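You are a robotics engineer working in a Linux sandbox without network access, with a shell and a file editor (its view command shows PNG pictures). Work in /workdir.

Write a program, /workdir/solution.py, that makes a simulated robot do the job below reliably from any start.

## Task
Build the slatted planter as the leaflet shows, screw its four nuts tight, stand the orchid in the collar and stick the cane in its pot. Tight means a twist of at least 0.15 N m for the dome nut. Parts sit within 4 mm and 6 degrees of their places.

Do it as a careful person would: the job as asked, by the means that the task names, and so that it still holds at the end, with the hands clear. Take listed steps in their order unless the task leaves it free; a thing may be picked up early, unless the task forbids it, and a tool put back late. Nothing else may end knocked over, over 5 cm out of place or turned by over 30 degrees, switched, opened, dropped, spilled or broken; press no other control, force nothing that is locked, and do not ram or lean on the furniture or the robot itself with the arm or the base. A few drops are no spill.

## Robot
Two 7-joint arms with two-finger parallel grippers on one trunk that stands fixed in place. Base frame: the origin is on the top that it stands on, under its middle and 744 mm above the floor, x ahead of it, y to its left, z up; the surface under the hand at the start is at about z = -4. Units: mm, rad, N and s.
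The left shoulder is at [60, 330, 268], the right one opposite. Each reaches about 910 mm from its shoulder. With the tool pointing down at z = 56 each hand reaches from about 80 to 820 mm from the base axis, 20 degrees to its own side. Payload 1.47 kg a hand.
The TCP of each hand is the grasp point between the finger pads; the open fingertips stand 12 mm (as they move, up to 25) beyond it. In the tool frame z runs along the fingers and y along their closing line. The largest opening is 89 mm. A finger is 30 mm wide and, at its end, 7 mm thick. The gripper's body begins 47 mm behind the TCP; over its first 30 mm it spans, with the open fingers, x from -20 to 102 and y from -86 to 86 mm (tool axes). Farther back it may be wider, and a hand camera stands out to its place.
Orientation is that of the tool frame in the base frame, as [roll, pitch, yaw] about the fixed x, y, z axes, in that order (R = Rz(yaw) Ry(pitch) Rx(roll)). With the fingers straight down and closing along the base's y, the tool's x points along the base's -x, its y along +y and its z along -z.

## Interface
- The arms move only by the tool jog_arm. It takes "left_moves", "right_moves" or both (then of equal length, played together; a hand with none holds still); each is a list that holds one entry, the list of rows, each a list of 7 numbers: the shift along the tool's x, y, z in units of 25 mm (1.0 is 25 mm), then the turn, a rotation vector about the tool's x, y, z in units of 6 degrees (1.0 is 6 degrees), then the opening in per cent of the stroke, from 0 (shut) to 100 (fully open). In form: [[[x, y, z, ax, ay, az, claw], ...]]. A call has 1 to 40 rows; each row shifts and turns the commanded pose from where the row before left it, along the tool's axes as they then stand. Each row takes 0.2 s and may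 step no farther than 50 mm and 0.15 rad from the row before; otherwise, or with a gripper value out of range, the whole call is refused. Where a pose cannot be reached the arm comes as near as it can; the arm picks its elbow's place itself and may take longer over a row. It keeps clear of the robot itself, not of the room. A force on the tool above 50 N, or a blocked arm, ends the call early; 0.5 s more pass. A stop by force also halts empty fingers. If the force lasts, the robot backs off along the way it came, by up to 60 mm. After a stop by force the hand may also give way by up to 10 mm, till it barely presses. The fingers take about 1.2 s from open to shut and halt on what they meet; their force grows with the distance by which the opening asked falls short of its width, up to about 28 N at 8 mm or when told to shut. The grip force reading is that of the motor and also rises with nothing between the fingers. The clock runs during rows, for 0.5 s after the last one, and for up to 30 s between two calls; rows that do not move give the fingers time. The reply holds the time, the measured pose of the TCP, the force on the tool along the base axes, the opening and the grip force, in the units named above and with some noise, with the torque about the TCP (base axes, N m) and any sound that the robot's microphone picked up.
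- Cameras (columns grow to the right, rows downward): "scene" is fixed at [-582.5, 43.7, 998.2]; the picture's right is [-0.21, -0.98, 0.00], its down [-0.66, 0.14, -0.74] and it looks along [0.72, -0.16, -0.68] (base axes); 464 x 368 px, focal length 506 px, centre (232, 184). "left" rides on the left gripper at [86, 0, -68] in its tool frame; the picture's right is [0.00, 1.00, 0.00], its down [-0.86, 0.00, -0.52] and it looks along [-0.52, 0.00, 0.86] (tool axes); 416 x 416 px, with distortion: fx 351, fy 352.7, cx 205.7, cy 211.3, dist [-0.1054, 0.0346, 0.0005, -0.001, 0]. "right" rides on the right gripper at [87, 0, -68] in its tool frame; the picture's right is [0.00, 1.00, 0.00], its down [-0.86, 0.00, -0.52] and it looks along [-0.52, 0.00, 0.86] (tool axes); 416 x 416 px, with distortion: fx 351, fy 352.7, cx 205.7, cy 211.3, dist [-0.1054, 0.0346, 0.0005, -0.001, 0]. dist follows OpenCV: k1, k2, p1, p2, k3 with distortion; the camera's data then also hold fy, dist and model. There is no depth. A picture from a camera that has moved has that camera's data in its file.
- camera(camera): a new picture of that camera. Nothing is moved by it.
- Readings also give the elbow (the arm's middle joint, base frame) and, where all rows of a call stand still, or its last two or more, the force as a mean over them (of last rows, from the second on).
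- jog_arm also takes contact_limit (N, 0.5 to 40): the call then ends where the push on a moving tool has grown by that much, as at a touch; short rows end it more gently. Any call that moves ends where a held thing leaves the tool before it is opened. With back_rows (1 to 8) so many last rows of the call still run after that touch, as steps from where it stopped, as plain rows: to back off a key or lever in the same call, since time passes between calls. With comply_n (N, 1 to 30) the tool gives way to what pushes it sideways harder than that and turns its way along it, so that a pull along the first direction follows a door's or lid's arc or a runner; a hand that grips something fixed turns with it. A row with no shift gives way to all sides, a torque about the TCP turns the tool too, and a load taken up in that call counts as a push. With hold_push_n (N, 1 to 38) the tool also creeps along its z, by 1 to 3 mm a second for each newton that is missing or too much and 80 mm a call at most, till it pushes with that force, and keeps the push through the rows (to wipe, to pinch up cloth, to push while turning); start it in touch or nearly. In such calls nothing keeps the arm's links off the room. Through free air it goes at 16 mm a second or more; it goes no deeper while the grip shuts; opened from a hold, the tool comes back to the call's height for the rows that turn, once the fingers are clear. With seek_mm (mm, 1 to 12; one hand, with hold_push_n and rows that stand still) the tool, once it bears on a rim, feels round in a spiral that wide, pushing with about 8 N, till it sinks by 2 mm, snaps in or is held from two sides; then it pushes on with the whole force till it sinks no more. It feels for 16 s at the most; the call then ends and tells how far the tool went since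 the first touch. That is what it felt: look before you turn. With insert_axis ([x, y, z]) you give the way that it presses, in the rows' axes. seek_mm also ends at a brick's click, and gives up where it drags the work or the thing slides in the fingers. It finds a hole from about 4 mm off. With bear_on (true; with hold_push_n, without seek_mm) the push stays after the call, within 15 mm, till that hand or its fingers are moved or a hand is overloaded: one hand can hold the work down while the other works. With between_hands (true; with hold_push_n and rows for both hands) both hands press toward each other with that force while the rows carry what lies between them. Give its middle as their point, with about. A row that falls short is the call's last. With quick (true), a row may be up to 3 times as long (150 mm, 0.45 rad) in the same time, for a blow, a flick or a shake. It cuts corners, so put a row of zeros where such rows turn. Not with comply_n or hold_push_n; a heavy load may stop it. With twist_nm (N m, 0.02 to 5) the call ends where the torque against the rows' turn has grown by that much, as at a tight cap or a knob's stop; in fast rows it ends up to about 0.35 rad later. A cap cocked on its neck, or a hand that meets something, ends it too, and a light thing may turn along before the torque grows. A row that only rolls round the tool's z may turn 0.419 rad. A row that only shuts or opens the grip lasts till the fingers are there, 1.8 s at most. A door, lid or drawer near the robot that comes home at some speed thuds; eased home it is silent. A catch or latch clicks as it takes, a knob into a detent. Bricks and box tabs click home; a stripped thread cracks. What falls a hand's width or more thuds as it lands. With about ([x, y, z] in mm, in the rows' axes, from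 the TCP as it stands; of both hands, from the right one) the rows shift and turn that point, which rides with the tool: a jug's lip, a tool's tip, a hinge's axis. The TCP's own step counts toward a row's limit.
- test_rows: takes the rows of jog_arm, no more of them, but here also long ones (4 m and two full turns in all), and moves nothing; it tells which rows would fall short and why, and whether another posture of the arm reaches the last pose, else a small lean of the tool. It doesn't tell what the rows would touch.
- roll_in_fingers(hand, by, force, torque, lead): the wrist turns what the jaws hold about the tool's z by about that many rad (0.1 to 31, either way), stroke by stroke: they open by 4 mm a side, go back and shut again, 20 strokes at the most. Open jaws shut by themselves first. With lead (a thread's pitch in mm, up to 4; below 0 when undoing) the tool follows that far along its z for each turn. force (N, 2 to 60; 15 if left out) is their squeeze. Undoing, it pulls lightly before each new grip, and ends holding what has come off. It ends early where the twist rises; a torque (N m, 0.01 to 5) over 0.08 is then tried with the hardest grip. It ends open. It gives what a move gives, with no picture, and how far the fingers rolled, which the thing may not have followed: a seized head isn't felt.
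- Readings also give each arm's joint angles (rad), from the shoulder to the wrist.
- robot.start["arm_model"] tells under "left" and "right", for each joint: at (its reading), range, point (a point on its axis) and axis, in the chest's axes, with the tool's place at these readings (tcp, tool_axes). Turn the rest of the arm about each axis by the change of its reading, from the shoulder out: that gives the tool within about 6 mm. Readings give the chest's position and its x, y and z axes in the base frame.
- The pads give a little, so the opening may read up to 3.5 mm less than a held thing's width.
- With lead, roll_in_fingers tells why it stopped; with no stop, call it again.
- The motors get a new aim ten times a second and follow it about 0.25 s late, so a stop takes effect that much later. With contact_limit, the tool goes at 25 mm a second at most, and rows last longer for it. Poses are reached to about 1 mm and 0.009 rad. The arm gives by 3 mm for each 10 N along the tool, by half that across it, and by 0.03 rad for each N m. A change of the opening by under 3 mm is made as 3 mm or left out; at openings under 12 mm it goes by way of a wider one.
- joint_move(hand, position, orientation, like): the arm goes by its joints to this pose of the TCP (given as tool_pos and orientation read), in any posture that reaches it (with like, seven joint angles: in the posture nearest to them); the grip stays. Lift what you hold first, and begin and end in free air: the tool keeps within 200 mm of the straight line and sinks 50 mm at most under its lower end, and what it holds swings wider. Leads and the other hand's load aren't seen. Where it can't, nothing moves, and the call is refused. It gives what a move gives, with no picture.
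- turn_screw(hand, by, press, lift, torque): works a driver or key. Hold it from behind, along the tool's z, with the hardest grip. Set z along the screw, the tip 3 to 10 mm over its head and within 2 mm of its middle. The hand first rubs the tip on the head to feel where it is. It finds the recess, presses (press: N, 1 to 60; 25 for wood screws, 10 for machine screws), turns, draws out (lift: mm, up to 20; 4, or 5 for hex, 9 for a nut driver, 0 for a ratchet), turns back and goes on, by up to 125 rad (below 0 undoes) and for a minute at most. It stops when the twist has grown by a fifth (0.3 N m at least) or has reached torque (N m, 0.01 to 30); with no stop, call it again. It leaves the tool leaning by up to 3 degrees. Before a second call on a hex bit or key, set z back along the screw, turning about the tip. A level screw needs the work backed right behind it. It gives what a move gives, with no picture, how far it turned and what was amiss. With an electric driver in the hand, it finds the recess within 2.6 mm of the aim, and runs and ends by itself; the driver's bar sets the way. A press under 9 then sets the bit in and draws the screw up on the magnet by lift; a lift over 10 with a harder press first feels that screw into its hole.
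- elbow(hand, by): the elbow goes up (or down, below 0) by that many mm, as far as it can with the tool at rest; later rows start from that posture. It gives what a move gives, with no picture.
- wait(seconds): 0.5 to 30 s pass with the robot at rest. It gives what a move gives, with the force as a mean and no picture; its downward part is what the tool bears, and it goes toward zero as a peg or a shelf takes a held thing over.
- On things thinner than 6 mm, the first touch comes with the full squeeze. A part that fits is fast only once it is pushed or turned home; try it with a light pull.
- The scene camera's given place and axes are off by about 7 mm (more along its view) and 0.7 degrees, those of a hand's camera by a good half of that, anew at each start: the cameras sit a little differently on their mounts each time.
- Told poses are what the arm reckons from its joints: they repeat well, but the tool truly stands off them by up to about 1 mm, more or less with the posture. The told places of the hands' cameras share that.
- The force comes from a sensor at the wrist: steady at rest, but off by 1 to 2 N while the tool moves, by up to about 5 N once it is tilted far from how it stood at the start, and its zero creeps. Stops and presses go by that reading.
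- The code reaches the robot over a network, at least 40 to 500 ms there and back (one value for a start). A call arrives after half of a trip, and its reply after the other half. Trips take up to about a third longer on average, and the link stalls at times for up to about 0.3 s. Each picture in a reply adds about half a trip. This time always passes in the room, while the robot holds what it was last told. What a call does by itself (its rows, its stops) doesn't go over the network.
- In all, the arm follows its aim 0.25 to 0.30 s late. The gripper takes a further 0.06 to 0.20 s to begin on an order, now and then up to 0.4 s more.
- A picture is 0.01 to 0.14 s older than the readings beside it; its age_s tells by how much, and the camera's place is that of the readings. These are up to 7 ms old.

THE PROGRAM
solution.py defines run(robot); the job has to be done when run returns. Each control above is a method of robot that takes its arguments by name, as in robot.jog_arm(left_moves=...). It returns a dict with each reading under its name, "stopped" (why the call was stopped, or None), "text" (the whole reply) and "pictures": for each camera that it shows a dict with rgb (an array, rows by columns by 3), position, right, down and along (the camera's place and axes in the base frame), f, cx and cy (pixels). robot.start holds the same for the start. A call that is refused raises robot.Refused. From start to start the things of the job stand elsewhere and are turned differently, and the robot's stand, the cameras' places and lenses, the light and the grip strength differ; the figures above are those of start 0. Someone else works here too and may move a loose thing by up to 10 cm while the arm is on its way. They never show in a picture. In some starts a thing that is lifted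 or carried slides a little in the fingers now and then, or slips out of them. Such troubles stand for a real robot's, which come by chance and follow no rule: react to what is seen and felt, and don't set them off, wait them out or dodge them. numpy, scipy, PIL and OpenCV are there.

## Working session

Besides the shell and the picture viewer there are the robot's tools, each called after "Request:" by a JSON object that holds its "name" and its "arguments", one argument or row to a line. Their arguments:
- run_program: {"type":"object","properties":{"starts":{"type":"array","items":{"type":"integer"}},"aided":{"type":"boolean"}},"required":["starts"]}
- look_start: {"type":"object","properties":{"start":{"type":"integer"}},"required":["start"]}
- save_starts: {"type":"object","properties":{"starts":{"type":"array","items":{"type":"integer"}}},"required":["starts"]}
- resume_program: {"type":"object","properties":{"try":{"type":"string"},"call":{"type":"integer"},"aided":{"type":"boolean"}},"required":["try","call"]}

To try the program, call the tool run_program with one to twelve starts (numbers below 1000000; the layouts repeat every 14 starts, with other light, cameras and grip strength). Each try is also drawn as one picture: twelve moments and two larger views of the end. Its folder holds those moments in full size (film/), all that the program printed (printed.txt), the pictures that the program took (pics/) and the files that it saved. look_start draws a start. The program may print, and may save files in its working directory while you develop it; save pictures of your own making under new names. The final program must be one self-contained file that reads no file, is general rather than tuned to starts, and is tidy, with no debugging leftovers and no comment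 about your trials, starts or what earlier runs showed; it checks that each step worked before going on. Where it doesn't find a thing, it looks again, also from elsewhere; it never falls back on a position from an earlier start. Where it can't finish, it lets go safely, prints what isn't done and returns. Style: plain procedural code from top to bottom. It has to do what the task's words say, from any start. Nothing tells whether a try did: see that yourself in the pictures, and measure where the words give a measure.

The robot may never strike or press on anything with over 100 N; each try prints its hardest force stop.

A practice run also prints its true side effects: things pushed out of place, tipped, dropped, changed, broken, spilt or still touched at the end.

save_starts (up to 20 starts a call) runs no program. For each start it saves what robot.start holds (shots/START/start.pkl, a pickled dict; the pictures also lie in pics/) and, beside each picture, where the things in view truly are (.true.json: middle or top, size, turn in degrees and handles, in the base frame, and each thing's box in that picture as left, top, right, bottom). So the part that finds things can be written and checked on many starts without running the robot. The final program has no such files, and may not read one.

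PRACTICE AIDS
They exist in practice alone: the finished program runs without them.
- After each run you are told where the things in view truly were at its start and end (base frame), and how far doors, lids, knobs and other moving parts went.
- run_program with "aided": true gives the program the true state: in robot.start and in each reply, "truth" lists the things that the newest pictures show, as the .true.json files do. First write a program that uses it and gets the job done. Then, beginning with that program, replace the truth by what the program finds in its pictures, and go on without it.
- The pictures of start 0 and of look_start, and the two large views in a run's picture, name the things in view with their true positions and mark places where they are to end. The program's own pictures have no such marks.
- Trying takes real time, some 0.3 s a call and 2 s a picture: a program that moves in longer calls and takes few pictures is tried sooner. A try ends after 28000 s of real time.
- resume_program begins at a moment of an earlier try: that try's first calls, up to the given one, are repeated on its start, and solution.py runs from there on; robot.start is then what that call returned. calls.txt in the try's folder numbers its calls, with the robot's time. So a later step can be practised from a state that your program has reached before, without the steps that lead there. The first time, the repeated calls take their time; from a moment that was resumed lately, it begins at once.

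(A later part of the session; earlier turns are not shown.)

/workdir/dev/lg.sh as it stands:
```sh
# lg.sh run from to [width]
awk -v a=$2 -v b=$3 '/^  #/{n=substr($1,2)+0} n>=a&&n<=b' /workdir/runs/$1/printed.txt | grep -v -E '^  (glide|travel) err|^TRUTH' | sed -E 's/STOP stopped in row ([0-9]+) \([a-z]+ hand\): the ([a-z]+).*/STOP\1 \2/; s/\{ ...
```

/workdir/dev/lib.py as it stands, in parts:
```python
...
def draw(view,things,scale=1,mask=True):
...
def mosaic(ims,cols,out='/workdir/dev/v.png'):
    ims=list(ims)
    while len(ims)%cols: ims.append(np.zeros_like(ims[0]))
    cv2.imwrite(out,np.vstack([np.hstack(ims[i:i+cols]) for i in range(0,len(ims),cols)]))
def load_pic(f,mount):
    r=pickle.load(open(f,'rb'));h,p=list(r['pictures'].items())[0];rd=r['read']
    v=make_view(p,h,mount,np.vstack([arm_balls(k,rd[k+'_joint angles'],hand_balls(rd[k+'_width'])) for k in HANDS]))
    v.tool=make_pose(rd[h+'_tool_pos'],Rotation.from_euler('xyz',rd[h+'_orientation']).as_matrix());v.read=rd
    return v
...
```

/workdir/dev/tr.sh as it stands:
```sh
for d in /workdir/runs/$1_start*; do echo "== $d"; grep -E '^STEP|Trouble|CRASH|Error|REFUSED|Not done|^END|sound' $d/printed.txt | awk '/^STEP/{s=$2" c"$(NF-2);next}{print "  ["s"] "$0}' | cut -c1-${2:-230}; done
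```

Request:
{"name": "run_program", "arguments": {
  "starts": [40,41,42,43,44,45,46,47,48,49,50,52],
  "aided": true
}}

```text
start 40: the program ran to its end; ended at 67 s after 36 calls; force stops 0; side effects: none; picture: runs/023_start40/film.png
truly, at the start (base frame, mm): planter frame middle [291.0, -83.0, 45.0], turned 158.0 degrees; dark slat middle [251.0, 49.0, -1.0], turned 2.0 degrees; dark slat middle [262.0, 98.0, -1.0], turned 6.0 degrees; pale slat middle [389.0, -207.0, -1.0], turned 7.0 degrees; pale slat middle [342.0, -520.0, -1.0], turned -147.0 degrees; dark slat middle [293.0, 155.0, -1.0], turned -174.0 degrees; dark slat middle [260.0, 201.0, -1.0], turned 3.0 degrees; pale slat middle [204.0, -245.0, -1.0], turned -17.0 degrees; pale slat middle [217.0, -364.0, -1.0], turned 7.0 degrees; dark slat middle [344.0, 274.0, -1.0], turned -170.0 degrees; dark slat middle [369.0, 409.0, -1.0], turned 40.0 degrees; potted orchid middle [500.0, -372.0, 95.0], turned 164.0 degrees; orchid cane middle [286.0, -430.0, 61.0], turned -75.0 degrees; dome nut middle [362.0, -259.0, 1.0], turned 143.0 degrees; dome nut middle [387.0, 66.0, 1.0], turned -179.0 degrees; dome nut middle [487.0, 311.0, 1.0], turned -21.0 degrees
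truly, at the end (base frame, mm): planter frame middle [291.0, -83.0, 45.0], turned 158.0 degrees; dark slat middle [251.0, 49.0, -1.0], turned 2.0 degrees; dark slat middle [262.0, 98.0, -1.0], turned 6.0 degrees; pale slat middle [389.0, -207.0, -1.0], turned 7.0 degrees; pale slat middle [342.0, -520.0, -1.0], turned -147.0 degrees; dark slat middle [293.0, 155.0, -1.0], turned -174.0 degrees; dark slat middle [260.0, 201.0, -1.0], turned 3.0 degrees; pale slat middle [204.0, -245.0, -1.0], turned -17.0 degrees; pale slat middle [217.0, -364.0, -1.0], turned 7.0 degrees; dark slat middle [344.0, 274.0, -1.0], turned -170.0 degrees; dark slat middle [369.0, 409.0, -1.0], turned 40.0 degrees; potted orchid middle [500.0, -372.0, 95.0], turned 164.0 degrees; orchid cane middle [286.0, -430.0, 61.0], turned -75.0 degrees; dome nut middle [362.0, -259.0, 1.0], turned 143.0 degrees; dome nut middle [387.0, 66.0, 1.0], turned -179.0 degrees; dome nut middle [487.0, 311.0, 1.0], turned -21.0 degrees

start 41: the program ran to its end; ended at 1197 s after 627 calls; force stops 0; side effects: none; picture: runs/023_start41/film.png
truly, at the start (base frame, mm): planter frame middle [351.0, 247.0, 45.0], turned -92.0 degrees; dark slat middle [329.0, 369.0, -1.0], turned -6.0 degrees; dark slat middle [327.0, 421.0, -1.0], turned -4.0 degrees; pale slat middle [438.0, 45.0, -1.0], turned 22.0 degrees; pale slat middle [172.0, 229.0, -1.0], turned -81.0 degrees; dark slat middle [423.0, 657.0, -1.0], turned -65.0 degrees; dark slat middle [369.0, 526.0, -1.0], turned 4.0 degrees; pale slat middle [334.0, -39.0, -1.0], turned -3.0 degrees; dark slat middle [353.0, 481.0, -1.0], turned -4.0 degrees; dark slat middle [248.0, 620.0, -1.0], turned -100.0 degrees; potted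 orchid middle [553.0, -62.0, 95.0], turned 11.0 degrees; orchid cane middle [387.0, -127.0, 61.0], turned -84.0 degrees; dome nut middle [470.0, 220.0, 1.0], turned -91.0 degrees; dome nut middle [529.0, 523.0, 1.0], turned 35.0 degrees; dome nut middle [483.0, 280.0, 1.0], turned -128.0 degrees; dome nut middle [446.0, 359.0, 1.0], turned 102.0 degrees
truly, at the end (base frame, mm): planter frame middle [353.0, 247.0, 45.0], turned -92.0 degrees; dark slat middle [332.0, 391.0, 1.0], turned -10.0 degrees; dark slat middle [355.0, 303.0, 81.0], turned 178.0 degrees; pale slat middle [409.0, 245.0, 39.0], turned -92.0 degrees; pale slat middle [297.0, 249.0, 67.0], turned -92.0 degrees; dark slat middle [355.0, 303.0, 25.0], turned 178.0 degrees; dark slat middle [355.0, 303.0, 53.0], turned -2.0 degrees; pale slat middle [409.0, 245.0, 67.0], turned -92.0 degrees; pale slat middle [297.0, 250.0, 39.0], turned 88.0 degrees; dark slat middle [351.0, 192.0, 53.0], turned -2.0 degrees; dark slat middle [351.0, 191.0, 25.0], turned 178.0 degrees; potted orchid middle [553.0, -62.0, 95.0], turned 11.0 degrees; orchid cane middle [387.0, -127.0, 61.0], turned -84.0 degrees; dome nut middle [529.0, 523.0, 1.0], turned 35.0 degrees; dome nut middle [446.0, 359.0, 1.0], turned 102.0 degrees

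start 42: the program ran to its end; ended at 351 s after 161 calls; force stops 6, the hardest at 92 N; side effects: none; picture: runs/023_start42/film.png
truly, at the start (base frame, mm): planter frame middle [486.0, -164.0, 49.0], turned -51.0 degrees; dark slat middle [375.0, -366.0, 3.0], turned -36.0 degrees; dark slat middle [383.0, -76.0, 3.0], turned 54.0 degrees; pale slat middle [526.0, -286.0, 3.0], turned 45.0 degrees; pale slat middle [575.0, -302.0, 3.0], turned 49.0 degrees; dark slat middle [410.0, 71.0, 3.0], turned -43.0 degrees; dark slat middle [206.0, 164.0, 3.0], turned -126.0 degrees; pale slat middle [553.0, -468.0, 3.0], turned 48.0 degrees; pale slat middle [617.0, -526.0, 3.0], turned 36.0 degrees; dark slat middle [264.0, -76.0, 3.0], turned 30.0 degrees; dark slat middle [101.0, -62.0, 3.0], turned 38.0 degrees; potted orchid middle [793.0, -323.0, 99.0], turned -6.0 degrees; orchid cane middle [755.0, -454.0, 65.0], turned -53.0 degrees; dome nut middle [204.0, -236.0, 5.0], turned 156.0 degrees; dome nut middle [126.0, 172.0, 5.0], turned -82.0 degrees; dome nut middle [349.0, 70.0, 5.0], turned -63.0 degrees
truly, at the end (base frame, mm): planter frame middle [486.0, -164.0, 49.0], turned -51.0 degrees; dark slat middle [375.0, -366.0, 3.0], turned -36.0 degrees; dark slat middle [383.0, -76.0, 3.0], turned 54.0 degrees; pale slat middle [526.0, -286.0, 3.0], turned 45.0 degrees; pale slat middle [575.0, -302.0, 3.0], turned 49.0 degrees; dark slat middle [410.0, 71.0, 3.0], turned -43.0 degrees; dark slat middle [206.0, 164.0, 3.0], turned -126.0 degrees; pale slat middle [553.0, -468.0, 3.0], turned 48.0 degrees; pale slat middle [617.0, -526.0, 3.0], turned 36.0 degrees; dark slat middle [264.0, -76.0, 3.0], turned 30.0 degrees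; dark slat middle [101.0, -62.0, 3.0], turned 38.0 degrees; potted orchid middle [793.0, -323.0, 99.0], turned -6.0 degrees; orchid cane middle [755.0, -454.0, 65.0], turned -53.0 degrees; dome nut middle [204.0, -236.0, 5.0], turned 156.0 degrees; dome nut middle [126.0, 172.0, 5.0], turned -82.0 degrees; dome nut middle [349.0, 70.0, 5.0], turned -63.0 degrees

start 43: the program ran to its end; ended at 2043 s after 1217 calls; force stops 0; side effects: none; picture: runs/023_start43/film.png
truly, at the start (base frame, mm): planter frame middle [359.0, -211.0, 50.0], turned -119.0 degrees; dark slat middle [142.0, -187.0, 4.0], turned -144.0 degrees; dark slat middle [174.0, -56.0, 4.0], turned -45.0 degrees; pale slat middle [275.0, -333.0, 4.0], turned -4.0 degrees; pale slat middle [358.0, -392.0, 4.0], turned 164.0 degrees; dark slat middle [347.0, 89.0, 4.0], turned -41.0 degrees; dark slat middle [490.0, 249.0, 4.0], turned -74.0 degrees; pale slat middle [424.0, -637.0, 4.0], turned 9.0 degrees; pale slat middle [264.0, -485.0, 4.0], turned -6.0 degrees; dark slat middle [578.0, 75.0, 4.0], turned -131.0 degrees; dark slat middle [322.0, 178.0, 4.0], turned 170.0 degrees; potted orchid middle [432.0, -517.0, 100.0], turned 167.0 degrees; orchid cane middle [208.0, -585.0, 66.0], turned -65.0 degrees; dome nut middle [399.0, -74.0, 6.0], turned 7.0 degrees; dome nut middle [236.0, 275.0, 6.0], turned -88.0 degrees; dome nut middle [206.0, 162.0, 6.0], turned 11.0 degrees
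truly, at the end (base frame, mm): planter frame middle [358.0, -210.0, 50.0], turned -116.0 degrees; dark slat middle [333.0, -260.0, 86.0], turned -27.0 degrees; dark slat middle [334.0, -261.0, 58.0], turned -27.0 degrees; pale slat middle [309.0, -185.0, 72.0], turned 63.0 degrees; pale slat middle [308.0, -185.0, 44.0], turned -117.0 degrees; dark slat middle [334.0, -260.0, 30.0], turned -27.0 degrees; dark slat middle [384.0, -160.0, 58.0], turned 154.0 degrees; pale slat middle [409.0, -235.0, 44.0], turned 64.0 degrees; pale slat middle [409.0, -235.0, 72.0], turned -116.0 degrees; dark slat middle [384.0, -160.0, 30.0], turned 154.0 degrees; dark slat middle [383.0, -161.0, 86.0], turned 154.0 degrees; potted orchid middle [432.0, -517.0, 100.0], turned 167.0 degrees; orchid cane middle [208.0, -585.0, 66.0], turned -65.0 degrees; dome nut middle [383.0, -285.0, 102.0], turned -58.0 degrees; dome nut middle [236.0, 275.0, 6.0], turned -88.0 degrees; dome nut middle [283.0, -235.0, 102.0], turned -109.0 degrees

start 44: the program ran to its end; ended at 1431 s after 722 calls; force stops 0; side effects: none; picture: runs/023_start44/film.png
truly, at the start (base frame, mm): planter frame middle [242.0, -114.0, 45.0], turned 106.0 degrees; dark slat middle [248.0, 11.0, -1.0], turned -174.0 degrees; dark slat middle [328.0, 54.0, -1.0], turned 1.0 degrees; pale slat middle [314.0, -291.0, -1.0], turned 32.0 degrees; pale slat middle [428.0, -63.0, -1.0], turned 104.0 degrees; dark slat middle [323.0, 113.0, -1.0], turned -178.0 degrees; dark slat middle [326.0, 165.0, -1.0], turned 0.0 degrees; pale slat middle [338.0, -386.0, -1.0], turned -178.0 degrees; pale slat middle [561.0, -436.0, -1.0], turned -10.0 degrees; dark slat middle [253.0, 221.0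, -1.0], turned 18.0 degrees; dark slat middle [528.0, 168.0, -1.0], turned 176.0 degrees; potted orchid middle [467.0, -325.0, 95.0], turned -90.0 degrees; orchid cane middle [345.0, -537.0, 61.0], turned -111.0 degrees; dome nut middle [366.0, 11.0, 1.0], turned -110.0 degrees; dome nut middle [547.0, 121.0, 1.0], turned 101.0 degrees; dome nut middle [370.0, -132.0, 1.0], turned -40.0 degrees
truly, at the end (base frame, mm): planter frame middle [240.0, -113.0, 45.0], turned 106.0 degrees; dark slat middle [256.0, -166.0, 81.0], turned -164.0 degrees; dark slat middle [225.0, -59.0, 81.0], turned -164.0 degrees; pale slat middle [187.0, -128.0, 39.0], turned 106.0 degrees; pale slat middle [294.0, -97.0, 39.0], turned 106.0 degrees; dark slat middle [255.0, -166.0, 25.0], turned 16.0 degrees; pale slat middle [186.0, -128.0, 67.0], turned 106.0 degrees; pale slat middle [294.0, -97.0, 67.0], turned 106.0 degrees; dark slat middle [256.0, -166.0, 53.0], turned 16.0 degrees; potted orchid middle [243.0, -121.0, 121.0], turned 107.0 degrees; orchid cane middle [240.0, -109.0, 147.0], turned 27.0 degrees; dome nut middle [201.0, -182.0, 97.0], turned -164.0 degrees; dome nut middle [309.0, -151.0, 97.0], turned 123.0 degrees; dome nut middle [278.0, -43.0, 97.0], turned 153.0 degrees; dome nut middle [171.0, -74.0, 97.0], turned 88.0 degrees

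start 45: the program ran to its end; ended at 1274 s after 653 calls; force stops 0; side effects: none; picture: runs/023_start45/film.png
truly, at the start (base frame, mm): planter frame middle [429.0, -153.0, 44.0], turned 175.0 degrees; dark slat middle [213.0, 51.0, -2.0], turned 131.0 degrees; dark slat middle [242.0, -82.0, -2.0], turned 133.0 degrees; pale slat middle [210.0, -158.0, -2.0], turned -8.0 degrees; pale slat middle [371.0, -331.0, -2.0], turned -14.0 degrees; dark slat middle [239.0, 202.0, -2.0], turned -81.0 degrees; dark slat middle [440.0, 137.0, -2.0], turned 168.0 degrees; pale slat middle [214.0, -206.0, -2.0], turned 161.0 degrees; pale slat middle [183.0, -404.0, -2.0], turned -11.0 degrees; dark slat middle [548.0, 24.0, -2.0], turned -106.0 degrees; dark slat middle [293.0, 389.0, -2.0], turned -26.0 degrees; potted orchid middle [480.0, -510.0, 94.0], turned 62.0 degrees; orchid cane middle [343.0, -528.0, 60.0], turned -89.0 degrees; dome nut middle [623.0, 147.0, 0.0], turned 96.0 degrees; dome nut middle [444.0, 22.0, 0.0], turned -171.0 degrees; dome nut middle [519.0, 208.0, 0.0], turned -83.0 degrees
truly, at the end (base frame, mm): planter frame middle [432.0, -153.0, 44.0], turned 175.0 degrees; dark slat middle [376.0, -148.0, 80.0], turned 85.0 degrees; dark slat middle [376.0, -148.0, 52.0], turned 85.0 degrees; pale slat middle [427.0, -209.0, 38.0], turned 175.0 degrees; pale slat middle [437.0, -97.0, 38.0], turned -5.0 degrees; dark slat middle [488.0, -158.0, 52.0], turned -95.0 degrees; dark slat middle [376.0, -147.0, 24.0], turned -95.0 degrees; pale slat middle [436.0, -98.0, 66.0], turned 175.0 degrees; pale slat middle [426.0, -209.0, 66.0], turned -5.0 degrees; dark slat middle [488.0, -158.0, 24.0], turned -95.0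 degrees; dark slat middle [488.0, -159.0, 80.0], turned 85.0 degrees; potted orchid middle [423.0, -153.0, 120.0], turned -5.0 degrees; orchid cane middle [432.0, -155.0, 146.0], turned -63.0 degrees; dome nut middle [381.0, -92.0, 96.0], turned -95.0 degrees; dome nut middle [493.0, -102.0, 96.0], turned -178.0 degrees; dome nut middle [371.0, -204.0, 96.0], turned -127.0 degrees

start 46: the program ran to its end; ended at 1942 s after 950 calls; force stops 0; side effects: none; picture: runs/023_start46/film.png
truly, at the start (base frame, mm): planter frame middle [544.0, -59.0, 44.0], turned 115.0 degrees; dark slat middle [335.0, -119.0, -2.0], turned 162.0 degrees; dark slat middle [481.0, 124.0, -2.0], turned 136.0 degrees; pale slat middle [739.0, 230.0, -2.0], turned 102.0 degrees; pale slat middle [670.0, -7.0, -2.0], turned 100.0 degrees; dark slat middle [250.0, 87.0, -2.0], turned 98.0 degrees; dark slat middle [218.0, 245.0, -2.0], turned -118.0 degrees; pale slat middle [634.0, 171.0, -2.0], turned -79.0 degrees; pale slat middle [813.0, -10.0, -2.0], turned -105.0 degrees; dark slat middle [111.0, -90.0, -2.0], turned 110.0 degrees; dark slat middle [189.0, -9.0, -2.0], turned 88.0 degrees; potted orchid middle [844.0, 320.0, 94.0], turned 41.0 degrees; orchid cane middle [874.0, 201.0, 60.0], turned 27.0 degrees; dome nut middle [190.0, 139.0, 0.0], turned 0.0 degrees; dome nut middle [528.0, 241.0, 0.0], turned 164.0 degrees; dome nut middle [373.0, 136.0, 0.0], turned 54.0 degrees
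truly, at the end (base frame, mm): planter frame middle [549.0, -60.0, 44.0], turned 113.0 degrees; dark slat middle [528.0, -9.0, 24.0], turned -157.0 degrees; dark slat middle [572.0, -111.0, 24.0], turned 23.0 degrees; pale slat middle [601.0, -38.0, 66.0], turned -67.0 degrees; pale slat middle [601.0, -38.0, 38.0], turned 113.0 degrees; dark slat middle [571.0, -111.0, 52.0], turned 23.0 degrees; dark slat middle [528.0, -9.0, 80.0], turned -157.0 degrees; pale slat middle [499.0, -83.0, 38.0], turned -67.0 degrees; pale slat middle [498.0, -81.0, 66.0], turned -67.0 degrees; dark slat middle [572.0, -111.0, 80.0], turned -157.0 degrees; dark slat middle [527.0, -9.0, 52.0], turned -156.0 degrees; potted orchid middle [555.0, -68.0, 120.0], turned 113.0 degrees; orchid cane middle [935.0, 163.0, -4.0], turned -17.0 degrees; dome nut middle [520.0, -134.0, 96.0], turned -74.0 degrees; dome nut middle [579.0, 14.0, 96.0], turned 173.0 degrees; dome nut middle [623.0, -89.0, 96.0], turned -48.0 degrees

start 47: the program ran to its end; ended at 1663 s after 712 calls; force stops 0; side effects: none; picture: runs/023_start47/film.png
truly, at the start (base frame, mm): planter frame middle [427.0, -111.0, 48.0], turned 91.0 degrees; dark slat middle [406.0, 241.0, 2.0], turned -91.0 degrees; dark slat middle [563.0, -101.0, 2.0], turned -84.0 degrees; pale slat middle [298.0, -317.0, 2.0], turned 136.0 degrees; pale slat middle [674.0, -448.0, 2.0], turned -8.0 degrees; dark slat middle [261.0, 346.0, 2.0], turned -162.0 degrees; dark slat middle [527.0, 261.0, 2.0], turned -106.0 degrees; pale slat middle [168.0, -459.0, 2.0], turned -112.0 degrees; pale slat middle [395.0, -402.0, 2.0], turned 0.0 degrees; dark slat middle [342.0, 75.0, 2.0], turned 116.0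 degrees; dark slat middle [175.0, 195.0, 2.0], turned -114.0 degrees; potted orchid middle [468.0, -286.0, 98.0], turned 102.0 degrees; orchid cane middle [432.0, -537.0, 64.0], turned -57.0 degrees; dome nut middle [259.0, -208.0, 4.0], turned 37.0 degrees; dome nut middle [231.0, -160.0, 4.0], turned -42.0 degrees; dome nut middle [462.0, 131.0, 4.0], turned -14.0 degrees
truly, at the end (base frame, mm): planter frame middle [429.0, -111.0, 48.0], turned 90.0 degrees; dark slat middle [428.0, -55.0, 28.0], turned -180.0 degrees; dark slat middle [430.0, -167.0, 84.0], turned -180.0 degrees; pale slat middle [486.0, -111.0, 70.0], turned -90.0 degrees; dark slat middle [429.0, -55.0, 84.0], turned -180.0 degrees; dark slat middle [429.0, -55.0, 56.0], turned -179.0 degrees; pale slat middle [374.0, -111.0, 70.0], turned 90.0 degrees; pale slat middle [373.0, -112.0, 42.0], turned 90.0 degrees; dark slat middle [430.0, -167.0, 28.0], turned 0.0 degrees; dark slat middle [430.0, -167.0, 56.0], turned 180.0 degrees; potted orchid middle [429.0, -120.0, 124.0], turned 90.0 degrees; orchid cane middle [429.0, -112.0, 150.0], turned 64.0 degrees; dome nut middle [373.0, -55.0, 100.0], turned 89.0 degrees; dome nut middle [373.0, -167.0, 100.0], turned -76.0 degrees; dome nut middle [485.0, -167.0, 100.0], turned 177.0 degrees

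start 48: the program ran to its end; ended at 1789 s after 903 calls; force stops 0; side effects: none; picture: runs/023_start48/film.png
truly, at the start (base frame, mm): planter frame middle [259.0, -313.0, 50.0], turned -94.0 degrees; dark slat middle [577.0, -39.0, 5.0], turned -144.0 degrees; dark slat middle [136.0, -98.0, 5.0], turned -64.0 degrees; pale slat middle [383.0, -394.0, 5.0], turned -110.0 degrees; pale slat middle [264.0, -479.0, 5.0], turned -8.0 degrees; dark slat middle [462.0, 82.0, 5.0], turned 167.0 degrees; dark slat middle [208.0, 25.0, 5.0], turned -55.0 degrees; pale slat middle [-3.0, -608.0, 5.0], turned -84.0 degrees; pale slat middle [59.0, -480.0, 5.0], turned 19.0 degrees; dark slat middle [273.0, -189.0, 5.0], turned -22.0 degrees; dark slat middle [321.0, 192.0, 5.0], turned -39.0 degrees; potted orchid middle [307.0, -631.0, 101.0], turned -5.0 degrees; orchid cane middle [183.0, -640.0, 67.0], turned -103.0 degrees; dome nut middle [427.0, -207.0, 7.0], turned 20.0 degrees; dome nut middle [384.0, -58.0, 7.0], turned -42.0 degrees; dome nut middle [447.0, -100.0, 7.0], turned 18.0 degrees
truly, at the end (base frame, mm): planter frame middle [260.0, -317.0, 50.0], turned -94.0 degrees; dark slat middle [265.0, -261.0, 30.0], turned 176.0 degrees; dark slat middle [264.0, -262.0, 86.0], turned -4.0 degrees; pale slat middle [205.0, -313.0, 44.0], turned -95.0 degrees; pale slat middle [316.0, -322.0, 44.0], turned 85.0 degrees; dark slat middle [256.0, -373.0, 30.0], turned 175.0 degrees; dark slat middle [256.0, -373.0, 58.0], turned 175.0 degrees; pale slat middle [317.0, -322.0, 72.0], turned -94.0 degrees; pale slat middle [205.0, -313.0, 72.0], turned -94.0 degrees; dark slat middle [256.0, -373.0, 86.0], turned 176.0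 degrees; dark slat middle [265.0, -262.0, 58.0], turned -4.0 degrees; potted orchid middle [307.0, -631.0, 101.0], turned -5.0 degrees; orchid cane middle [183.0, -640.0, 67.0], turned -103.0 degrees; dome nut middle [116.0, -191.0, 7.0], turned 94.0 degrees; dome nut middle [200.0, -368.0, 102.0], turned -30.0 degrees; dome nut middle [321.0, -265.0, 102.0], turned 11.0 degrees

start 49: the program ran to its end; ended at 1334 s after 712 calls; force stops 0; side effects: none; picture: runs/023_start49/film.png
truly, at the start (base frame, mm): planter frame middle [332.0, -203.0, 51.0], turned 0.0 degrees; dark slat middle [205.0, -6.0, 5.0], turned -27.0 degrees; dark slat middle [291.0, 50.0, 5.0], turned -2.0 degrees; pale slat middle [192.0, -142.0, 5.0], turned 83.0 degrees; pale slat middle [243.0, -302.0, 5.0], turned -6.0 degrees; dark slat middle [314.0, 325.0, 5.0], turned 174.0 degrees; dark slat middle [426.0, -86.0, 5.0], turned -23.0 degrees; pale slat middle [222.0, -340.0, 5.0], turned -5.0 degrees; pale slat middle [218.0, -428.0, 5.0], turned -24.0 degrees; dark slat middle [519.0, 168.0, 5.0], turned -34.0 degrees; dark slat middle [204.0, 285.0, 5.0], turned 159.0 degrees; potted orchid middle [446.0, -465.0, 101.0], turned 55.0 degrees; orchid cane middle [189.0, -514.0, 67.0], turned -114.0 degrees; dome nut middle [276.0, 129.0, 7.0], turned 44.0 degrees; dome nut middle [464.0, 258.0, 7.0], turned -163.0 degrees; dome nut middle [611.0, 85.0, 7.0], turned 83.0 degrees
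truly, at the end (base frame, mm): planter frame middle [337.0, -207.0, 51.0], turned 1.0 degrees; dark slat middle [282.0, -208.0, 59.0], turned -89.0 degrees; dark slat middle [281.0, -208.0, 31.0], turned -89.0 degrees; pale slat middle [338.0, -263.0, 45.0], turned -179.0 degrees; pale slat middle [337.0, -150.0, 73.0], turned 1.0 degrees; dark slat middle [394.0, -206.0, 59.0], turned -89.0 degrees; dark slat middle [282.0, -208.0, 87.0], turned 91.0 degrees; pale slat middle [337.0, -263.0, 73.0], turned 1.0 degrees; pale slat middle [337.0, -151.0, 45.0], turned 1.0 degrees; dark slat middle [393.0, -206.0, 31.0], turned 91.0 degrees; dark slat middle [393.0, -206.0, 87.0], turned 91.0 degrees; potted orchid middle [328.0, -207.0, 127.0], turned 1.0 degrees; orchid cane middle [339.0, -205.0, 153.0], turned -49.0 degrees; dome nut middle [394.0, -262.0, 103.0], turned 60.0 degrees; dome nut middle [280.0, -151.0, 103.0], turned 106.0 degrees; dome nut middle [392.0, -150.0, 103.0], turned -76.0 degrees

start 50: the program ran to its end; ended at 1717 s after 829 calls; force stops 0; side effects: none; picture: runs/023_start50/film.png
truly, at the start (base frame, mm): planter frame middle [467.0, -45.0, 46.0], turned 158.0 degrees; dark slat middle [190.0, 140.0, 0.0], turned -35.0 degrees; dark slat middle [372.0, 144.0, 0.0], turned -103.0 degrees; pale slat middle [247.0, -138.0, 0.0], turned -178.0 degrees; pale slat middle [475.0, -253.0, 0.0], turned 36.0 degrees; dark slat middle [236.0, -22.0, 0.0], turned -76.0 degrees; dark slat middle [256.0, 383.0, 0.0], turned 112.0 degrees; pale slat middle [343.0, -514.0, 0.0], turned 13.0 degrees; pale slat middle [207.0, -320.0, 0.0], turned -55.0 degrees; dark slat middle [557.0, 282.0, 0.0], turned 95.0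 degrees; dark slat middle [449.0, 368.0, 0.0], turned -178.0 degrees; potted orchid middle [526.0, -403.0, 96.0], turned -166.0 degrees; orchid cane middle [324.0, -397.0, 62.0], turned -84.0 degrees; dome nut middle [309.0, 38.0, 2.0], turned 85.0 degrees; dome nut middle [325.0, -51.0, 2.0], turned 53.0 degrees; dome nut middle [337.0, 422.0, 2.0], turned -101.0 degrees
truly, at the end (base frame, mm): planter frame middle [473.0, -48.0, 46.0], turned 158.0 degrees; dark slat middle [421.0, -27.0, 54.0], turned -112.0 degrees; dark slat middle [421.0, -26.0, 26.0], turned -112.0 degrees; pale slat middle [494.0, 3.0, 68.0], turned 158.0 degrees; pale slat middle [495.0, 4.0, 40.0], turned -22.0 degrees; dark slat middle [525.0, -69.0, 26.0], turned -113.0 degrees; pale slat middle [452.0, -100.0, 40.0], turned -23.0 degrees; pale slat middle [452.0, -100.0, 68.0], turned -22.0 degrees; dark slat middle [421.0, -27.0, 82.0], turned 68.0 degrees; dark slat middle [525.0, -69.0, 54.0], turned 68.0 degrees; potted orchid middle [464.0, -43.0, 122.0], turned -23.0 degrees; orchid cane middle [380.0, -395.0, 19.0], turned -75.0 degrees; dome nut middle [400.0, -78.0, 98.0], turned 109.0 degrees

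start 52: the program ran to its end; ended at 1470 s after 736 calls; force stops 0; side effects: none; picture: runs/023_start52/film.png
truly, at the start (base frame, mm): planter frame middle [328.0, -191.0, 50.0], turned 176.0 degrees; dark slat middle [346.0, -52.0, 4.0], turned -5.0 degrees; dark slat middle [485.0, -183.0, 4.0], turned 90.0 degrees; pale slat middle [310.0, -301.0, 4.0], turned -3.0 degrees; pale slat middle [350.0, -369.0, 4.0], turned 176.0 degrees; dark slat middle [383.0, 85.0, 4.0], turned -13.0 degrees; dark slat middle [479.0, 244.0, 4.0], turned -83.0 degrees; pale slat middle [312.0, -625.0, 4.0], turned 3.0 degrees; pale slat middle [180.0, -371.0, 4.0], turned 64.0 degrees; dark slat middle [280.0, 265.0, 4.0], turned -171.0 degrees; potted orchid middle [471.0, -550.0, 100.0], turned -88.0 degrees; orchid cane middle [336.0, -519.0, 66.0], turned -98.0 degrees; dome nut middle [452.0, -297.0, 6.0], turned -87.0 degrees; dome nut middle [485.0, -73.0, 6.0], turned 164.0 degrees; dome nut middle [589.0, 60.0, 6.0], turned -122.0 degrees; dome nut middle [212.0, -94.0, 6.0], turned 157.0 degrees
truly, at the end (base frame, mm): planter frame middle [327.0, -195.0, 50.0], turned 174.0 degrees; dark slat middle [271.0, -190.0, 58.0], turned -96.0 degrees; dark slat middle [383.0, -201.0, 58.0], turned 84.0 degrees; pale slat middle [333.0, -140.0, 44.0], turned -6.0 degrees; pale slat middle [333.0, -139.0, 72.0], turned 174.0 degrees; dark slat middle [271.0, -189.0, 30.0], turned -96.0 degrees; dark slat middle [383.0, -201.0, 30.0], turned -96.0 degrees; pale slat middle [322.0, -251.0, 44.0], turned -6.0 degrees; pale slat middle [322.0, -251.0, 72.0], turned -6.0 degrees; dark slat middle [272.0, -190.0, 86.0], turned 84.0 degrees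; dark slat middle [383.0, -200.0, 86.0], turned 84.0 degrees; potted orchid middle [318.0, -193.0, 126.0], turned -6.0 degrees; orchid cane middle [328.0, -196.0, 152.0], turned -75.0 degrees; dome nut middle [377.0, -256.0, 102.0], turned -10.0 degrees; dome nut middle [388.0, -145.0, 102.0], turned 120.0 degrees; dome nut middle [266.0, -245.0, 102.0], turned -108.0 degrees
```

```bash
cd /workdir; dev/tr.sh 023 170
```

```text
== /workdir/runs/023_start40
  [0 c0] Trouble with finding the parts: the left camera did not see the frame well
  [0 c26] Trouble with finding the parts: the left camera did not see the table
  [0 c28] Trouble with finding the parts: the left camera did not see the table
  [0 c30] Trouble with finding the parts: the left camera did not see the table
  [0 c32] Trouble with finding the parts: the left camera did not see the table
  [0 c32] Not done: finding the parts, a slat of layer 1, a slat of layer 1, a slat of layer 2, a slat of layer 2, a slat of layer 3, a slat of layer 3, a slat of layer 4
  [0 c32] END real 118s calls 36
== /workdir/runs/023_start41
  [1 c59] Trouble with a slat of layer 1: stopped in row 6 (left hand): the held thing left the tool; the commanded pose is now the measured one
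  [1 c103] Trouble with a slat of layer 1: the slat is not where it was seen
  [1 c154] Trouble with a slat of layer 1: the slat is not where it was seen
  [1 c209] Trouble with a slat of layer 1: the slat is not where it was seen
  [10 c479] Trouble with a slat of layer 5: the slat is not where it was seen
  [10 c515] Trouble with a slat of layer 5: the slat is not where it was seen
  [10 c549] Trouble with a slat of layer 5: the slat is not where it was seen
  [10 c583] Trouble with a slat of layer 5: the slat is not where it was seen
  [10 c617] Trouble with a slat of layer 5: the slat is not where it was seen
  [10 c617] Not done: a slat of layer 5, a nut, a nut, a nut, a nut, the orchid, the cane
  [10 c617] END real 1377s calls 627
== /workdir/runs/023_start42
  [0 c0] Trouble with finding the parts: stopped (left hand): the force on the tool passed its limit at 77 N (the readings are from after the stop); the commanded pose is
  [0 c32] Trouble with finding the parts: stopped (left hand): the force on the tool passed its limit at 83 N (the readings are from after the stop); the commanded pose i
  [0 c64] Trouble with finding the parts: stopped (left hand): the force on the tool passed its limit at 76 N (the readings are from after the stop); the commanded pose i
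  [0 c96] Trouble with finding the parts: stopped (left hand): the force on the tool passed its limit at 88 N (the readings are from after the stop); the commanded pose i
  [0 c128] Trouble with finding the parts: stopped (left hand): the force on the tool passed its limit at 92 N (the readings are from after the stop); the commanded pose 
  [0 c128] Trouble with clearing the hands: stopped (left hand): the force on the tool passed its limit at 59 N (the readings are from after the stop); the commanded pose
  [0 c128] Not done: finding the parts, a slat of layer 1, a slat of layer 1, a slat of layer 2, a slat of layer 2, a slat of layer 3, a slat of layer 3, a slat of layer 
  [0 c128] END real 487s calls 161
== /workdir/runs/023_start43
  [5 c153] Trouble with a slat of layer 3: stopped (right hand): the held thing left the tool; the commanded pose is now the measured one
  [5 c200] Trouble with a slat of layer 3: stopped (right hand): the held thing left the tool; the commanded pose is now the measured one
  [11 c394] Trouble with a nut: stopped (right hand): the held thing left the tool; the commanded pose is now the measured one
  [13 c594] Trouble with a nut: the nut does not go into its place
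  [13 c724] Trouble with a nut: the nut does not go into its place
  [13 c862] Trouble with a nut: the nut does not go into its place
  [13 c989] Trouble with a nut: the nut does not go into its place
  [13 c1116] Trouble with a nut: the nut does not go into its place
  [13 c1116] Not done: a nut, a nut, the orchid, the cane
  [13 c1116] END real 4107s calls 1217
== /workdir/runs/023_start44
  [4 c126] Trouble with a slat of layer 2: stopped (left hand): the held thing left the tool; the commanded pose is now the measured one
  [14 c571]   REFUSED joint_move {'hand': 'left', 'position': array([420.45,  -6.03, 328.47]), 'orientation': array([2.08, 0.19, 0.64]), 'like': array([ 1.57, -0.56, -0.6
  [14 c571]   REFUSED joint_move {'hand': 'left', 'position': array([420.45,  -6.03, 328.47]), 'orientation': array([2.08, 0.19, 0.64]), 'like': array([ 1.57, -0.56, -0.6
  [16 c671] END real 5011s calls 720
== /workdir/runs/023_start45
  [10 c267]   REFUSED joint_move {'hand': 'left', 'position': array([ 486.75, -147.44,  202.73]), 'orientation': array([-3.14,  0.26,  1.48]), 'like': array([0.75, 0.47, 
  [16 c605] END real 5032s calls 652
== /workdir/runs/023_start46
  [10 c258]   REFUSED joint_move {'hand': 'right', 'position': array([683.43,  51.56, 322.76]), 'orientation': array([2.08, 0.35, 2.03]), 'like': array([ 0.45,  0.39,  0.
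  [10 c258]   REFUSED joint_move {'hand': 'right', 'position': array([683.43,  51.56, 322.76]), 'orientation': array([2.08, 0.35, 2.03]), 'like': array([ 0.45,  0.39,  0.
  [15 c662]   REFUSED joint_move {'hand': 'left', 'position': array([734.71, 276.85, 129.07]), 'orientation': array([-3.12, -0.73, -0.39]), 'like': array([ 0.18,  0.53, -
  [16 c704]   REFUSED joint_move {'hand': 'left', 'position': array([542.79, -40.39, 372.4 ]), 'orientation': array([-3.14,  0.7 ,  1.97]), 'like': array([0.43, 0.03, 0.1
  [16 c704]   REFUSED joint_move {'hand': 'left', 'position': array([729.49,  57.99, 285.33]), 'orientation': array([ 3.07, -0.48, -0.28]), 'like': array([0.36, 0.52, 0.0
  [16 c704]   REFUSED joint_move {'hand': 'left', 'position': array([542.79, -40.39, 372.4 ]), 'orientation': array([-3.14,  0.7 ,  1.97]), 'like': array([0.43, 0.03, 0.1
  [16 c704] Trouble with the cane: the cane cannot be brought to its place
  [16 c704]   REFUSED joint_move {'hand': 'left', 'position': array([860.39, 190.51, 173.91]), 'orientation': array([ 3.13,  0.66, -2.63]), 'like': array([ 0.35,  1.1 , -
  [16 c704]   REFUSED joint_move {'hand': 'left', 'position': array([860.39, 190.51, 173.91]), 'orientation': array([ 3.13,  0.66, -2.63]), 'like': array([ 0.35,  1.1 , -
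  [16 c766]   REFUSED joint_move {'hand': 'left', 'position': array([542.55, -40.2 , 372.47]), 'orientation': array([3.14, 0.7 , 1.97]), 'like': array([0.44, 0.03, 0.11, 
  [16 c766]   REFUSED joint_move {'hand': 'left', 'position': array([597.1 , -87.45, 317.17]), 'orientation': array([ 3.14, -0.21, -0.52]), 'like': array([ 0.64,  0.61,  
  [16 c766] Trouble with the cane: the cane cannot be brought to its place
  [16 c766]   REFUSED joint_move {'hand': 'left', 'position': array([867.18, 201.36, 171.57]), 'orientation': array([3.14, 0.62, 2.61]), 'like': array([0.08, 0.98, 0.08, 
  [16 c822]   REFUSED joint_move {'hand': 'left', 'position': array([596.73, -87.08, 317.2 ]), 'orientation': array([ 3.14, -0.21, -0.52]), 'like': array([ 0.64,  0.6 ,  
  [16 c822]   REFUSED joint_move {'hand': 'left', 'position': array([596.86, -87.25, 317.26]), 'orientation': array([ 3.14, -0.21, -0.52]), 'like': array([ 0.64,  0.6 ,  
  [16 c822] Trouble with the cane: the cane cannot be brought to its place
  [16 c822]   REFUSED joint_move {'hand': 'left', 'position': array([861.23, 204.74, 171.03]), 'orientation': array([3.13, 0.67, 2.61]), 'like': array([0.06, 0.92, 0.09, 
  [16 c880]   REFUSED joint_move {'hand': 'left', 'position': array([542.36, -40.26, 372.48]), 'orientation': array([-3.14,  0.7 ,  1.97]), 'like': array([0.44, 0.03, 0.1
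  [16 c880]   REFUSED joint_move {'hand': 'left', 'position': array([732.83,  54.66, 293.37]), 'orientation': array([-3.14, -0.57, -0.56]), 'like': array([ 0.31,  0.48,  
  [16 c880]   REFUSED joint_move {'hand': 'left', 'position': array([542.36, -40.26, 372.48]), 'orientation': array([-3.14,  0.7 ,  1.97]), 'like': array([0.44, 0.03, 0.1
  [16 c880]   REFUSED joint_move {'hand': 'left', 'position': array([542.73, -40.21, 372.51]), 'orientation': array([-3.14,  0.7 ,  1.97]), 'like': array([0.46, 0.03, 0.1
  [16 c880]   REFUSED joint_move {'hand': 'left', 'position': array([597.22, -87.14, 317.27]), 'orientation': array([ 3.14, -0.21, -0.52]), 'like': array([ 0.64,  0.6 ,  
  [16 c880]   REFUSED joint_move {'hand': 'left', 'position': array([542.36, -40.33, 372.6 ]), 'orientation': array([-3.14,  0.7 ,  1.97]), 'like': array([0.46, 0.03, 0.1
  [16 c880]   REFUSED joint_move {'hand': 'left', 'position': array([596.85, -87.27, 317.35]), 'orientation': array([ 3.14, -0.21, -0.52]), 'like': array([ 0.64,  0.6 ,  
  [16 c880]   REFUSED joint_move {'hand': 'left', 'position': array([542.57, -39.99, 372.65]), 'orientation': array([3.14, 0.7 , 1.97]), 'like': array([0.45, 0.03, 0.11, 
  [16 c880]   REFUSED joint_move {'hand': 'left', 'position': array([597.04, -86.93, 317.4 ]), 'orientation': array([ 3.14, -0.21, -0.52]), 'like': array([ 0.64,  0.6 ,  
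  [16 c880] Trouble with the cane: the cane cannot be brought to its place
  [16 c880]   REFUSED joint_move {'hand': 'left', 'position': array([865.13, 199.41, 170.9 ]), 'orientation': array([3.13, 0.64, 3.14]), 'like': array([ 0.09,  0.94,  0.1
  [16 c880] Trouble with the cane: stopped (left hand): the held thing left the tool; the commanded pose is now the measured one
  [16 c880] Not done: the cane
  [16 c880] END real 6190s calls 926
== /workdir/runs/023_start47
  [8 c233]   REFUSED joint_move {'hand': 'right', 'position': array([371.19, -92.55, 280.  ]), 'orientation': array([ 3.14, -0.52, -1.55]), 'like': array([ 0.73,  0.01,  
  [16 c686] END real 6200s calls 711
== /workdir/runs/023_start48
  [4 c132]   REFUSED joint_move {'hand': 'right', 'position': array([ 204.5 , -293.34,  200.  ]), 'orientation': array([-3.14, -0.26, -1.64]), 'like': array([ 1.25, -0.49
  [4 c132]   REFUSED joint_move {'hand': 'right', 'position': array([ 450.44, -278.22,  251.09]), 'orientation': array([-2.39,  0.18, -1.81]), 'like': array([ 0.96, -0.42
  [8 c221]   REFUSED joint_move {'hand': 'right', 'position': array([ 238.15, -333.24,  257.38]), 'orientation': array([-3.14, -0.52, -2.24]), 'like': array([ 0.37, -0.7 
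  [8 c221]   REFUSED joint_move {'hand': 'right', 'position': array([ 170.97, -457.88,  151.9 ]), 'orientation': array([-3.08,  0.43, -0.85]), 'like': array([-0.74, -0.61
  [10 c264]   REFUSED joint_move {'hand': 'left', 'position': array([443.25,  61.62, 280.  ]), 'orientation': array([-3.14, -0.52,  3.14]), 'like': array([ 0.31,  0.37,  
  [12 c396]   REFUSED joint_move {'hand': 'right', 'position': array([ 517.24, -318.99,  267.31]), 'orientation': array([ 3.1 , -0.93,  0.14]), 'like': array([ 0.62, -0.4
  [12 c396]   REFUSED joint_move {'hand': 'right', 'position': array([ 200.03, -364.73,  157.07]), 'orientation': array([ 3.14,  0.  , -0.06]), 'like': array([ 0.96, -0.8
  [12 c396]   REFUSED joint_move {'hand': 'right', 'position': array([ 402.2 , -415.19,  221.25]), 'orientation': array([ 3.03, -0.73, -0.15]), 'like': array([ 0.75, -0.6
  [12 c396] Trouble with a nut: the nut does not get tight
  [14 c794] Trouble with a nut: no hand can bring a nut to its place
  [14 c812] Trouble with a nut: no hand can bring a nut to its place
  [14 c839] Trouble with a nut: no hand can bring a nut to its place
  [14 c866] Trouble with a nut: no hand can bring a nut to its place
  [14 c893] Trouble with a nut: no hand can bring a nut to its place
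  [14 c893] Not done: a nut, the orchid, the cane
  [14 c893] END real 5791s calls 895
== /workdir/runs/023_start49
  [8 c265]   REFUSED joint_move {'hand': 'right', 'position': array([ 500.83, -260.75,  349.78]), 'orientation': array([-2.15, -0.68, -0.82]), 'like': array([ 0.71, -0.67
  [8 c265]   REFUSED joint_move {'hand': 'right', 'position': array([ 500.83, -260.75,  349.78]), 'orientation': array([-2.15, -0.68, -0.82]), 'like': array([ 0.71, -0.67
  [8 c265]   REFUSED joint_move {'hand': 'right', 'position': array([ 312.33, -148.31,  158.51]), 'orientation': array([3.14, 0.  , 0.01]), 'like': array([ 0.57, -0.46,  
  [16 c680] END real 5137s calls 709
== /workdir/runs/023_start50
  [16 c654] Trouble with the cane: the cane does not go into its place
  [16 c749] Trouble with the cane: the cane is not where it was seen
  [16 c773] Trouble with the cane: the cane is not where it was seen
  [16 c796] Trouble with the cane: the cane is not where it was seen
  [16 c819] Trouble with the cane: the cane is not where it was seen
  [16 c819] Not done: the cane
  [16 c819] END real 4950s calls 829
== /workdir/runs/023_start52
  [8 c225] Trouble with a slat of layer 4: the slat cannot be brought to its place
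  [8 c225]   REFUSED joint_move {'hand': 'right', 'position': array([364.86, 256.37, 200.39]), 'orientation': array([ 2.46, -0.71,  2.51]), 'like': array([ 0.42,  0.45,  
  [8 c225]   REFUSED joint_move {'hand': 'right', 'position': array([364.86, 256.37, 200.39]), 'orientation': array([ 2.46, -0.71,  2.51]), 'like': array([ 0.42,  0.45,  
  [16 c705] END real 4922s calls 734
```

```bash
cd /workdir; dev/lg.sh 023_start42 1 34 190 | grep -v " pic" | sed -E 's/ F \[.*q7/ q7/'; echo; dev/lg.sh 023_start40 22 40 190 | sed -E 's/ F \[.*q7/ q7/'; grep -E "^  #(3[12]) " runs/023_start42/printed.txt | cut -c1-250
```

```text
 #1 jog_a l [462.6 13.8 429.6] q7 -2.443 w 88.7 0.3 
 #2 jog_a r [ 378. -266.6 430.1] q7 -2.581 w 88.7 0.0 
 #3 joint l [399.6 14. 429.8] q7 -2.616 w 88.7 0.1 
 #5 joint l [399.9 13.7 429.8] q7 -1.567 w 88.7 0.0 
 #7 joint l [399.8 13.6 429.6] q7 -0.517 w 88.7 0.0 
 #9 joint l [399.9 13.7 430.1] q7 0.529 w 88.7 0.0 
 #11 joint l [400. 13.9 429.8] q7 1.576 w 88.7 0.0 
 #13 joint l [400. 13.9 429.6] q7 2.625 w 88.7 0.1 
 sightings leaflet
 #15 joint r [ 377.9 -267.3 430.4] q7 -2.585 w 88.7 0.0 
 #17 joint r [ 377.8 -267.2 430. ] q7 -1.569 w 88.7 0.2 
 #19 joint r [ 378.2 -267.5 429.5] q7 -0.524 w 88.7 0.1 
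 #21 joint r [ 378. -267.3 429.3] q7 0.494 w 88.7 0.1 
 #23 joint r [ 378. -267.3 429.6] q7 1.552 w 88.7 0.0 
 #25 joint r [ 378. -267.4 429.4] q7 2.578 w 88.7 0.0 
 sightings leaflet
 sightings leaflet
 sightings frame 0.71(486,-164,129)
 sightings holder 0.65(750,-456,42)
 sightings orchid 0.76(802,-324,170)
 #27 joint r [ 145.1 -649. 430. ] q7 0.066 w 88.7 0.0 
 #28 joint l [549. 114.5 297.9] q7 0.867 w 88.7 0.0 
 #30 joint l [349.5 -87.7 364.8] q7 -0.7 w 88.7 0.1 
 sightings leaflet
 #32 joint l [489.1 300.4 402.7] q7 -0.347 w 88.4 0.0 STOP stopped (left hand): the force on the tool passed its limit at 77 N (the readings are 
Trouble with finding the parts: stopped (left hand): the force on the tool passed its limit at 77 N (the readings are from after the stop); the commanded pose is now the measured one
STEP 0 finding the parts call 32 real 126s
 #33 jog_a l [488.1 300.4 426.2] q7 -0.344 w 86.7 0.0 {'stops so far': '1, the hardest at 77 N'}
 #34 jog_a r [ 145.9 -648.9 429.9] q7 0.068 w 88.7 0.0 {'stops so far': '1, the hardest at 77 N'}

 #22 pic
 #23 joint r [ 354.8 -165.4 430.2] q7 1.529 w 88.8 0.0 
 #24 pic
 #25 joint r [ 354.9 -165.1 429.9] q7 2.562 w 88.8 0.1 
 #26 pic
 sightings leaflet 0.73(706,-32,180) 0.72(706,-8,-177) 0.60(706,152,-93) 0.59(746,-152,119) 0.57(690,192,-84) 0.55(802,-128,126) 0.54(730,-232,84) 0.42(826,-256,84)
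 fit leaflet (699.1 -12.0 -4.7 h-174.5 t0.0) d[ 6.94 -20.02 -0.74 -0.04 0.01 5.52] share 0.74
 fit leaflet (694.5 -39.6 -5.2 h-177.0 t0.0) d[11.5 7.63 -1.25 0.01 0.02 3. ] share 0.21
 fit leaflet (706.0 -32.0 -4.0 h180.0 t0.0) d[0. 0. 0. 0. 0. 0.] share 0.00
 fit leaflet (706.0 -32.0 -4.0 h180.0 t0.0) d[0. 0. 0. 0. 0. 0.] share 0.00
 fit leaflet (706.0 -32.0 -4.0 h180.0 t0.0) d[0. 0. 0. 0. 0. 0.] share 0.00
 fit leaflet (702.4 -51.0 -4.4 h-179.8 t0.0) d[ 3.62 19.03 -0.45 0.01 0.01 0.16] share 0.42
 fit leaflet (711.0 -3.5 -3.5 h178.8 t0.0) d[ -5.01 -28.53 0.45 0.01 -0.01 -1.22] share 0.32
 fit leaflet (697.9 -34.2 -4.8 h178.7 t0.0) d[ 8.1 2.21 -0.81 -0.01 0.02 -1.34] share 0.17
 fit leaflet (706.0 -32.0 -4.0 h180.0 t0.0) d[0. 0. 0. 0. 0. 0.] share 0.00
 fit leaflet (706.0 -32.0 -4.0 h180.0 t0.0) d[0. 0. 0. 0. 0. 0.] share 0.00
 fit leaflet (706.0 -32.0 -4.0 h180.0 t0.0) d[0. 0. 0. 0. 0. 0.] share 0.00
 fit leaflet (689.4 -15.4 -5.6 h177.2 t0.0) d[ 16.62 -16.61 -1.64 -0.03 0.03 -2.84] share 0.36
 sightings frame 0.72(290,-80,159)
 sightings holder 0.68(282,-432,6) 0.38(378,-500,48) 0.38(430,-200,48) 0.36(242,-256,24)
 sightings orchid 0.79(494,-368,170)
Trouble with finding the parts: the left camera did not see the frame well
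STEP 0 finding the parts call 26 real 101s
 #27 jog_a l [358.8 157.6 429.8] q7 2.576 w 88.8 0.1 
 #28 jog_a r [ 354.9 -165.1 429.9] q7 2.56 w 88.8 0.0 
Trouble with finding the parts: the left camera did not see the table
STEP 0 finding the parts call 28 real 110s
 #29 jog_a l [358.8 157.6 429.8] q7 2.576 w 88.8 0.1 
 #30 jog_a r [ 354.9 -165.1 429.9] q7 2.56 w 88.8 0.0 
Trouble with finding the parts: the left camera did not see the table
STEP 0 finding the parts call 30 real 112s
 #31 jog_a l [358.8 157.6 429.8] q7 2.576 w 88.8 0.0 
 #32 jog_a r [ 354.9 -165.1 429.9] q7 2.56 w 88.8 0.1 
Trouble with finding the parts: the left camera did not see the table
STEP 0 finding the parts call 32 real 113s
 #33 jog_a l [358.8 157.6 429.8] q7 2.576 w 88.8 0.1 
 #34 jog_a r [ 354.9 -165.1 429.9] q7 2.56 w 88.8 0.0 
Trouble with finding the parts: the left camera did not see the table
 #35 jog_a l [358.7 157.8 435.7] q7 2.578 w 88.8 0.1 
 #36 jog_a l [358.5 157.9 520.6] q7 2.587 w 88.8 0.0 
Not done: finding the parts, a slat of layer 1, a slat of layer 1, a slat of layer 2, a slat of layer 2, a slat of layer 3, a slat of layer 3, a slat of layer 4, a slat of layer 4, a slat of
END real 118s calls 36
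 
  #31 pic
  #32 69s joint l [489.1 300.4 402.7] F [-3.6, -5.8, 0.7] oF0 M [0.4, -0.28, 0.01] q7 -0.347 w 88.4 0.0 q [-0.13 -0.24  0.17  1.82  0.04  1.45 -0.35]  STOP stopped (left hand): the force on the tool passed its limit at 77 N (the readings are from aft
```

```bash
cd /workdir/dev; cat > t53.py <<'E'
from lib import *
ims=[]
for s in (40,42):
    fs=sorted(glob.glob(f'/workdir/runs/023_start{s}/v*.pkl'))[:12]
    ims+=[cv2.resize(draw(load_pic(f,np.zeros(6)),[],mask=False),(260,260),interpolation=cv2.INTER_AREA) for f in fs]
mosaic(ims,6)
E
python3 t53.py; ls ../runs/023_start42/ ../runs/023_start42/pics | grep -v pkl | head; ls ../shots | tr '\n' ' '
```

```text
../runs/023_start42/:
calls.txt
film
film.png
pics
printed.txt
solution.py

../runs/023_start42/pics:
000_left.json
0 1 10 11 12 13 14 15 16 17 18 19 2 3 4 5 6 7 8 9 
```

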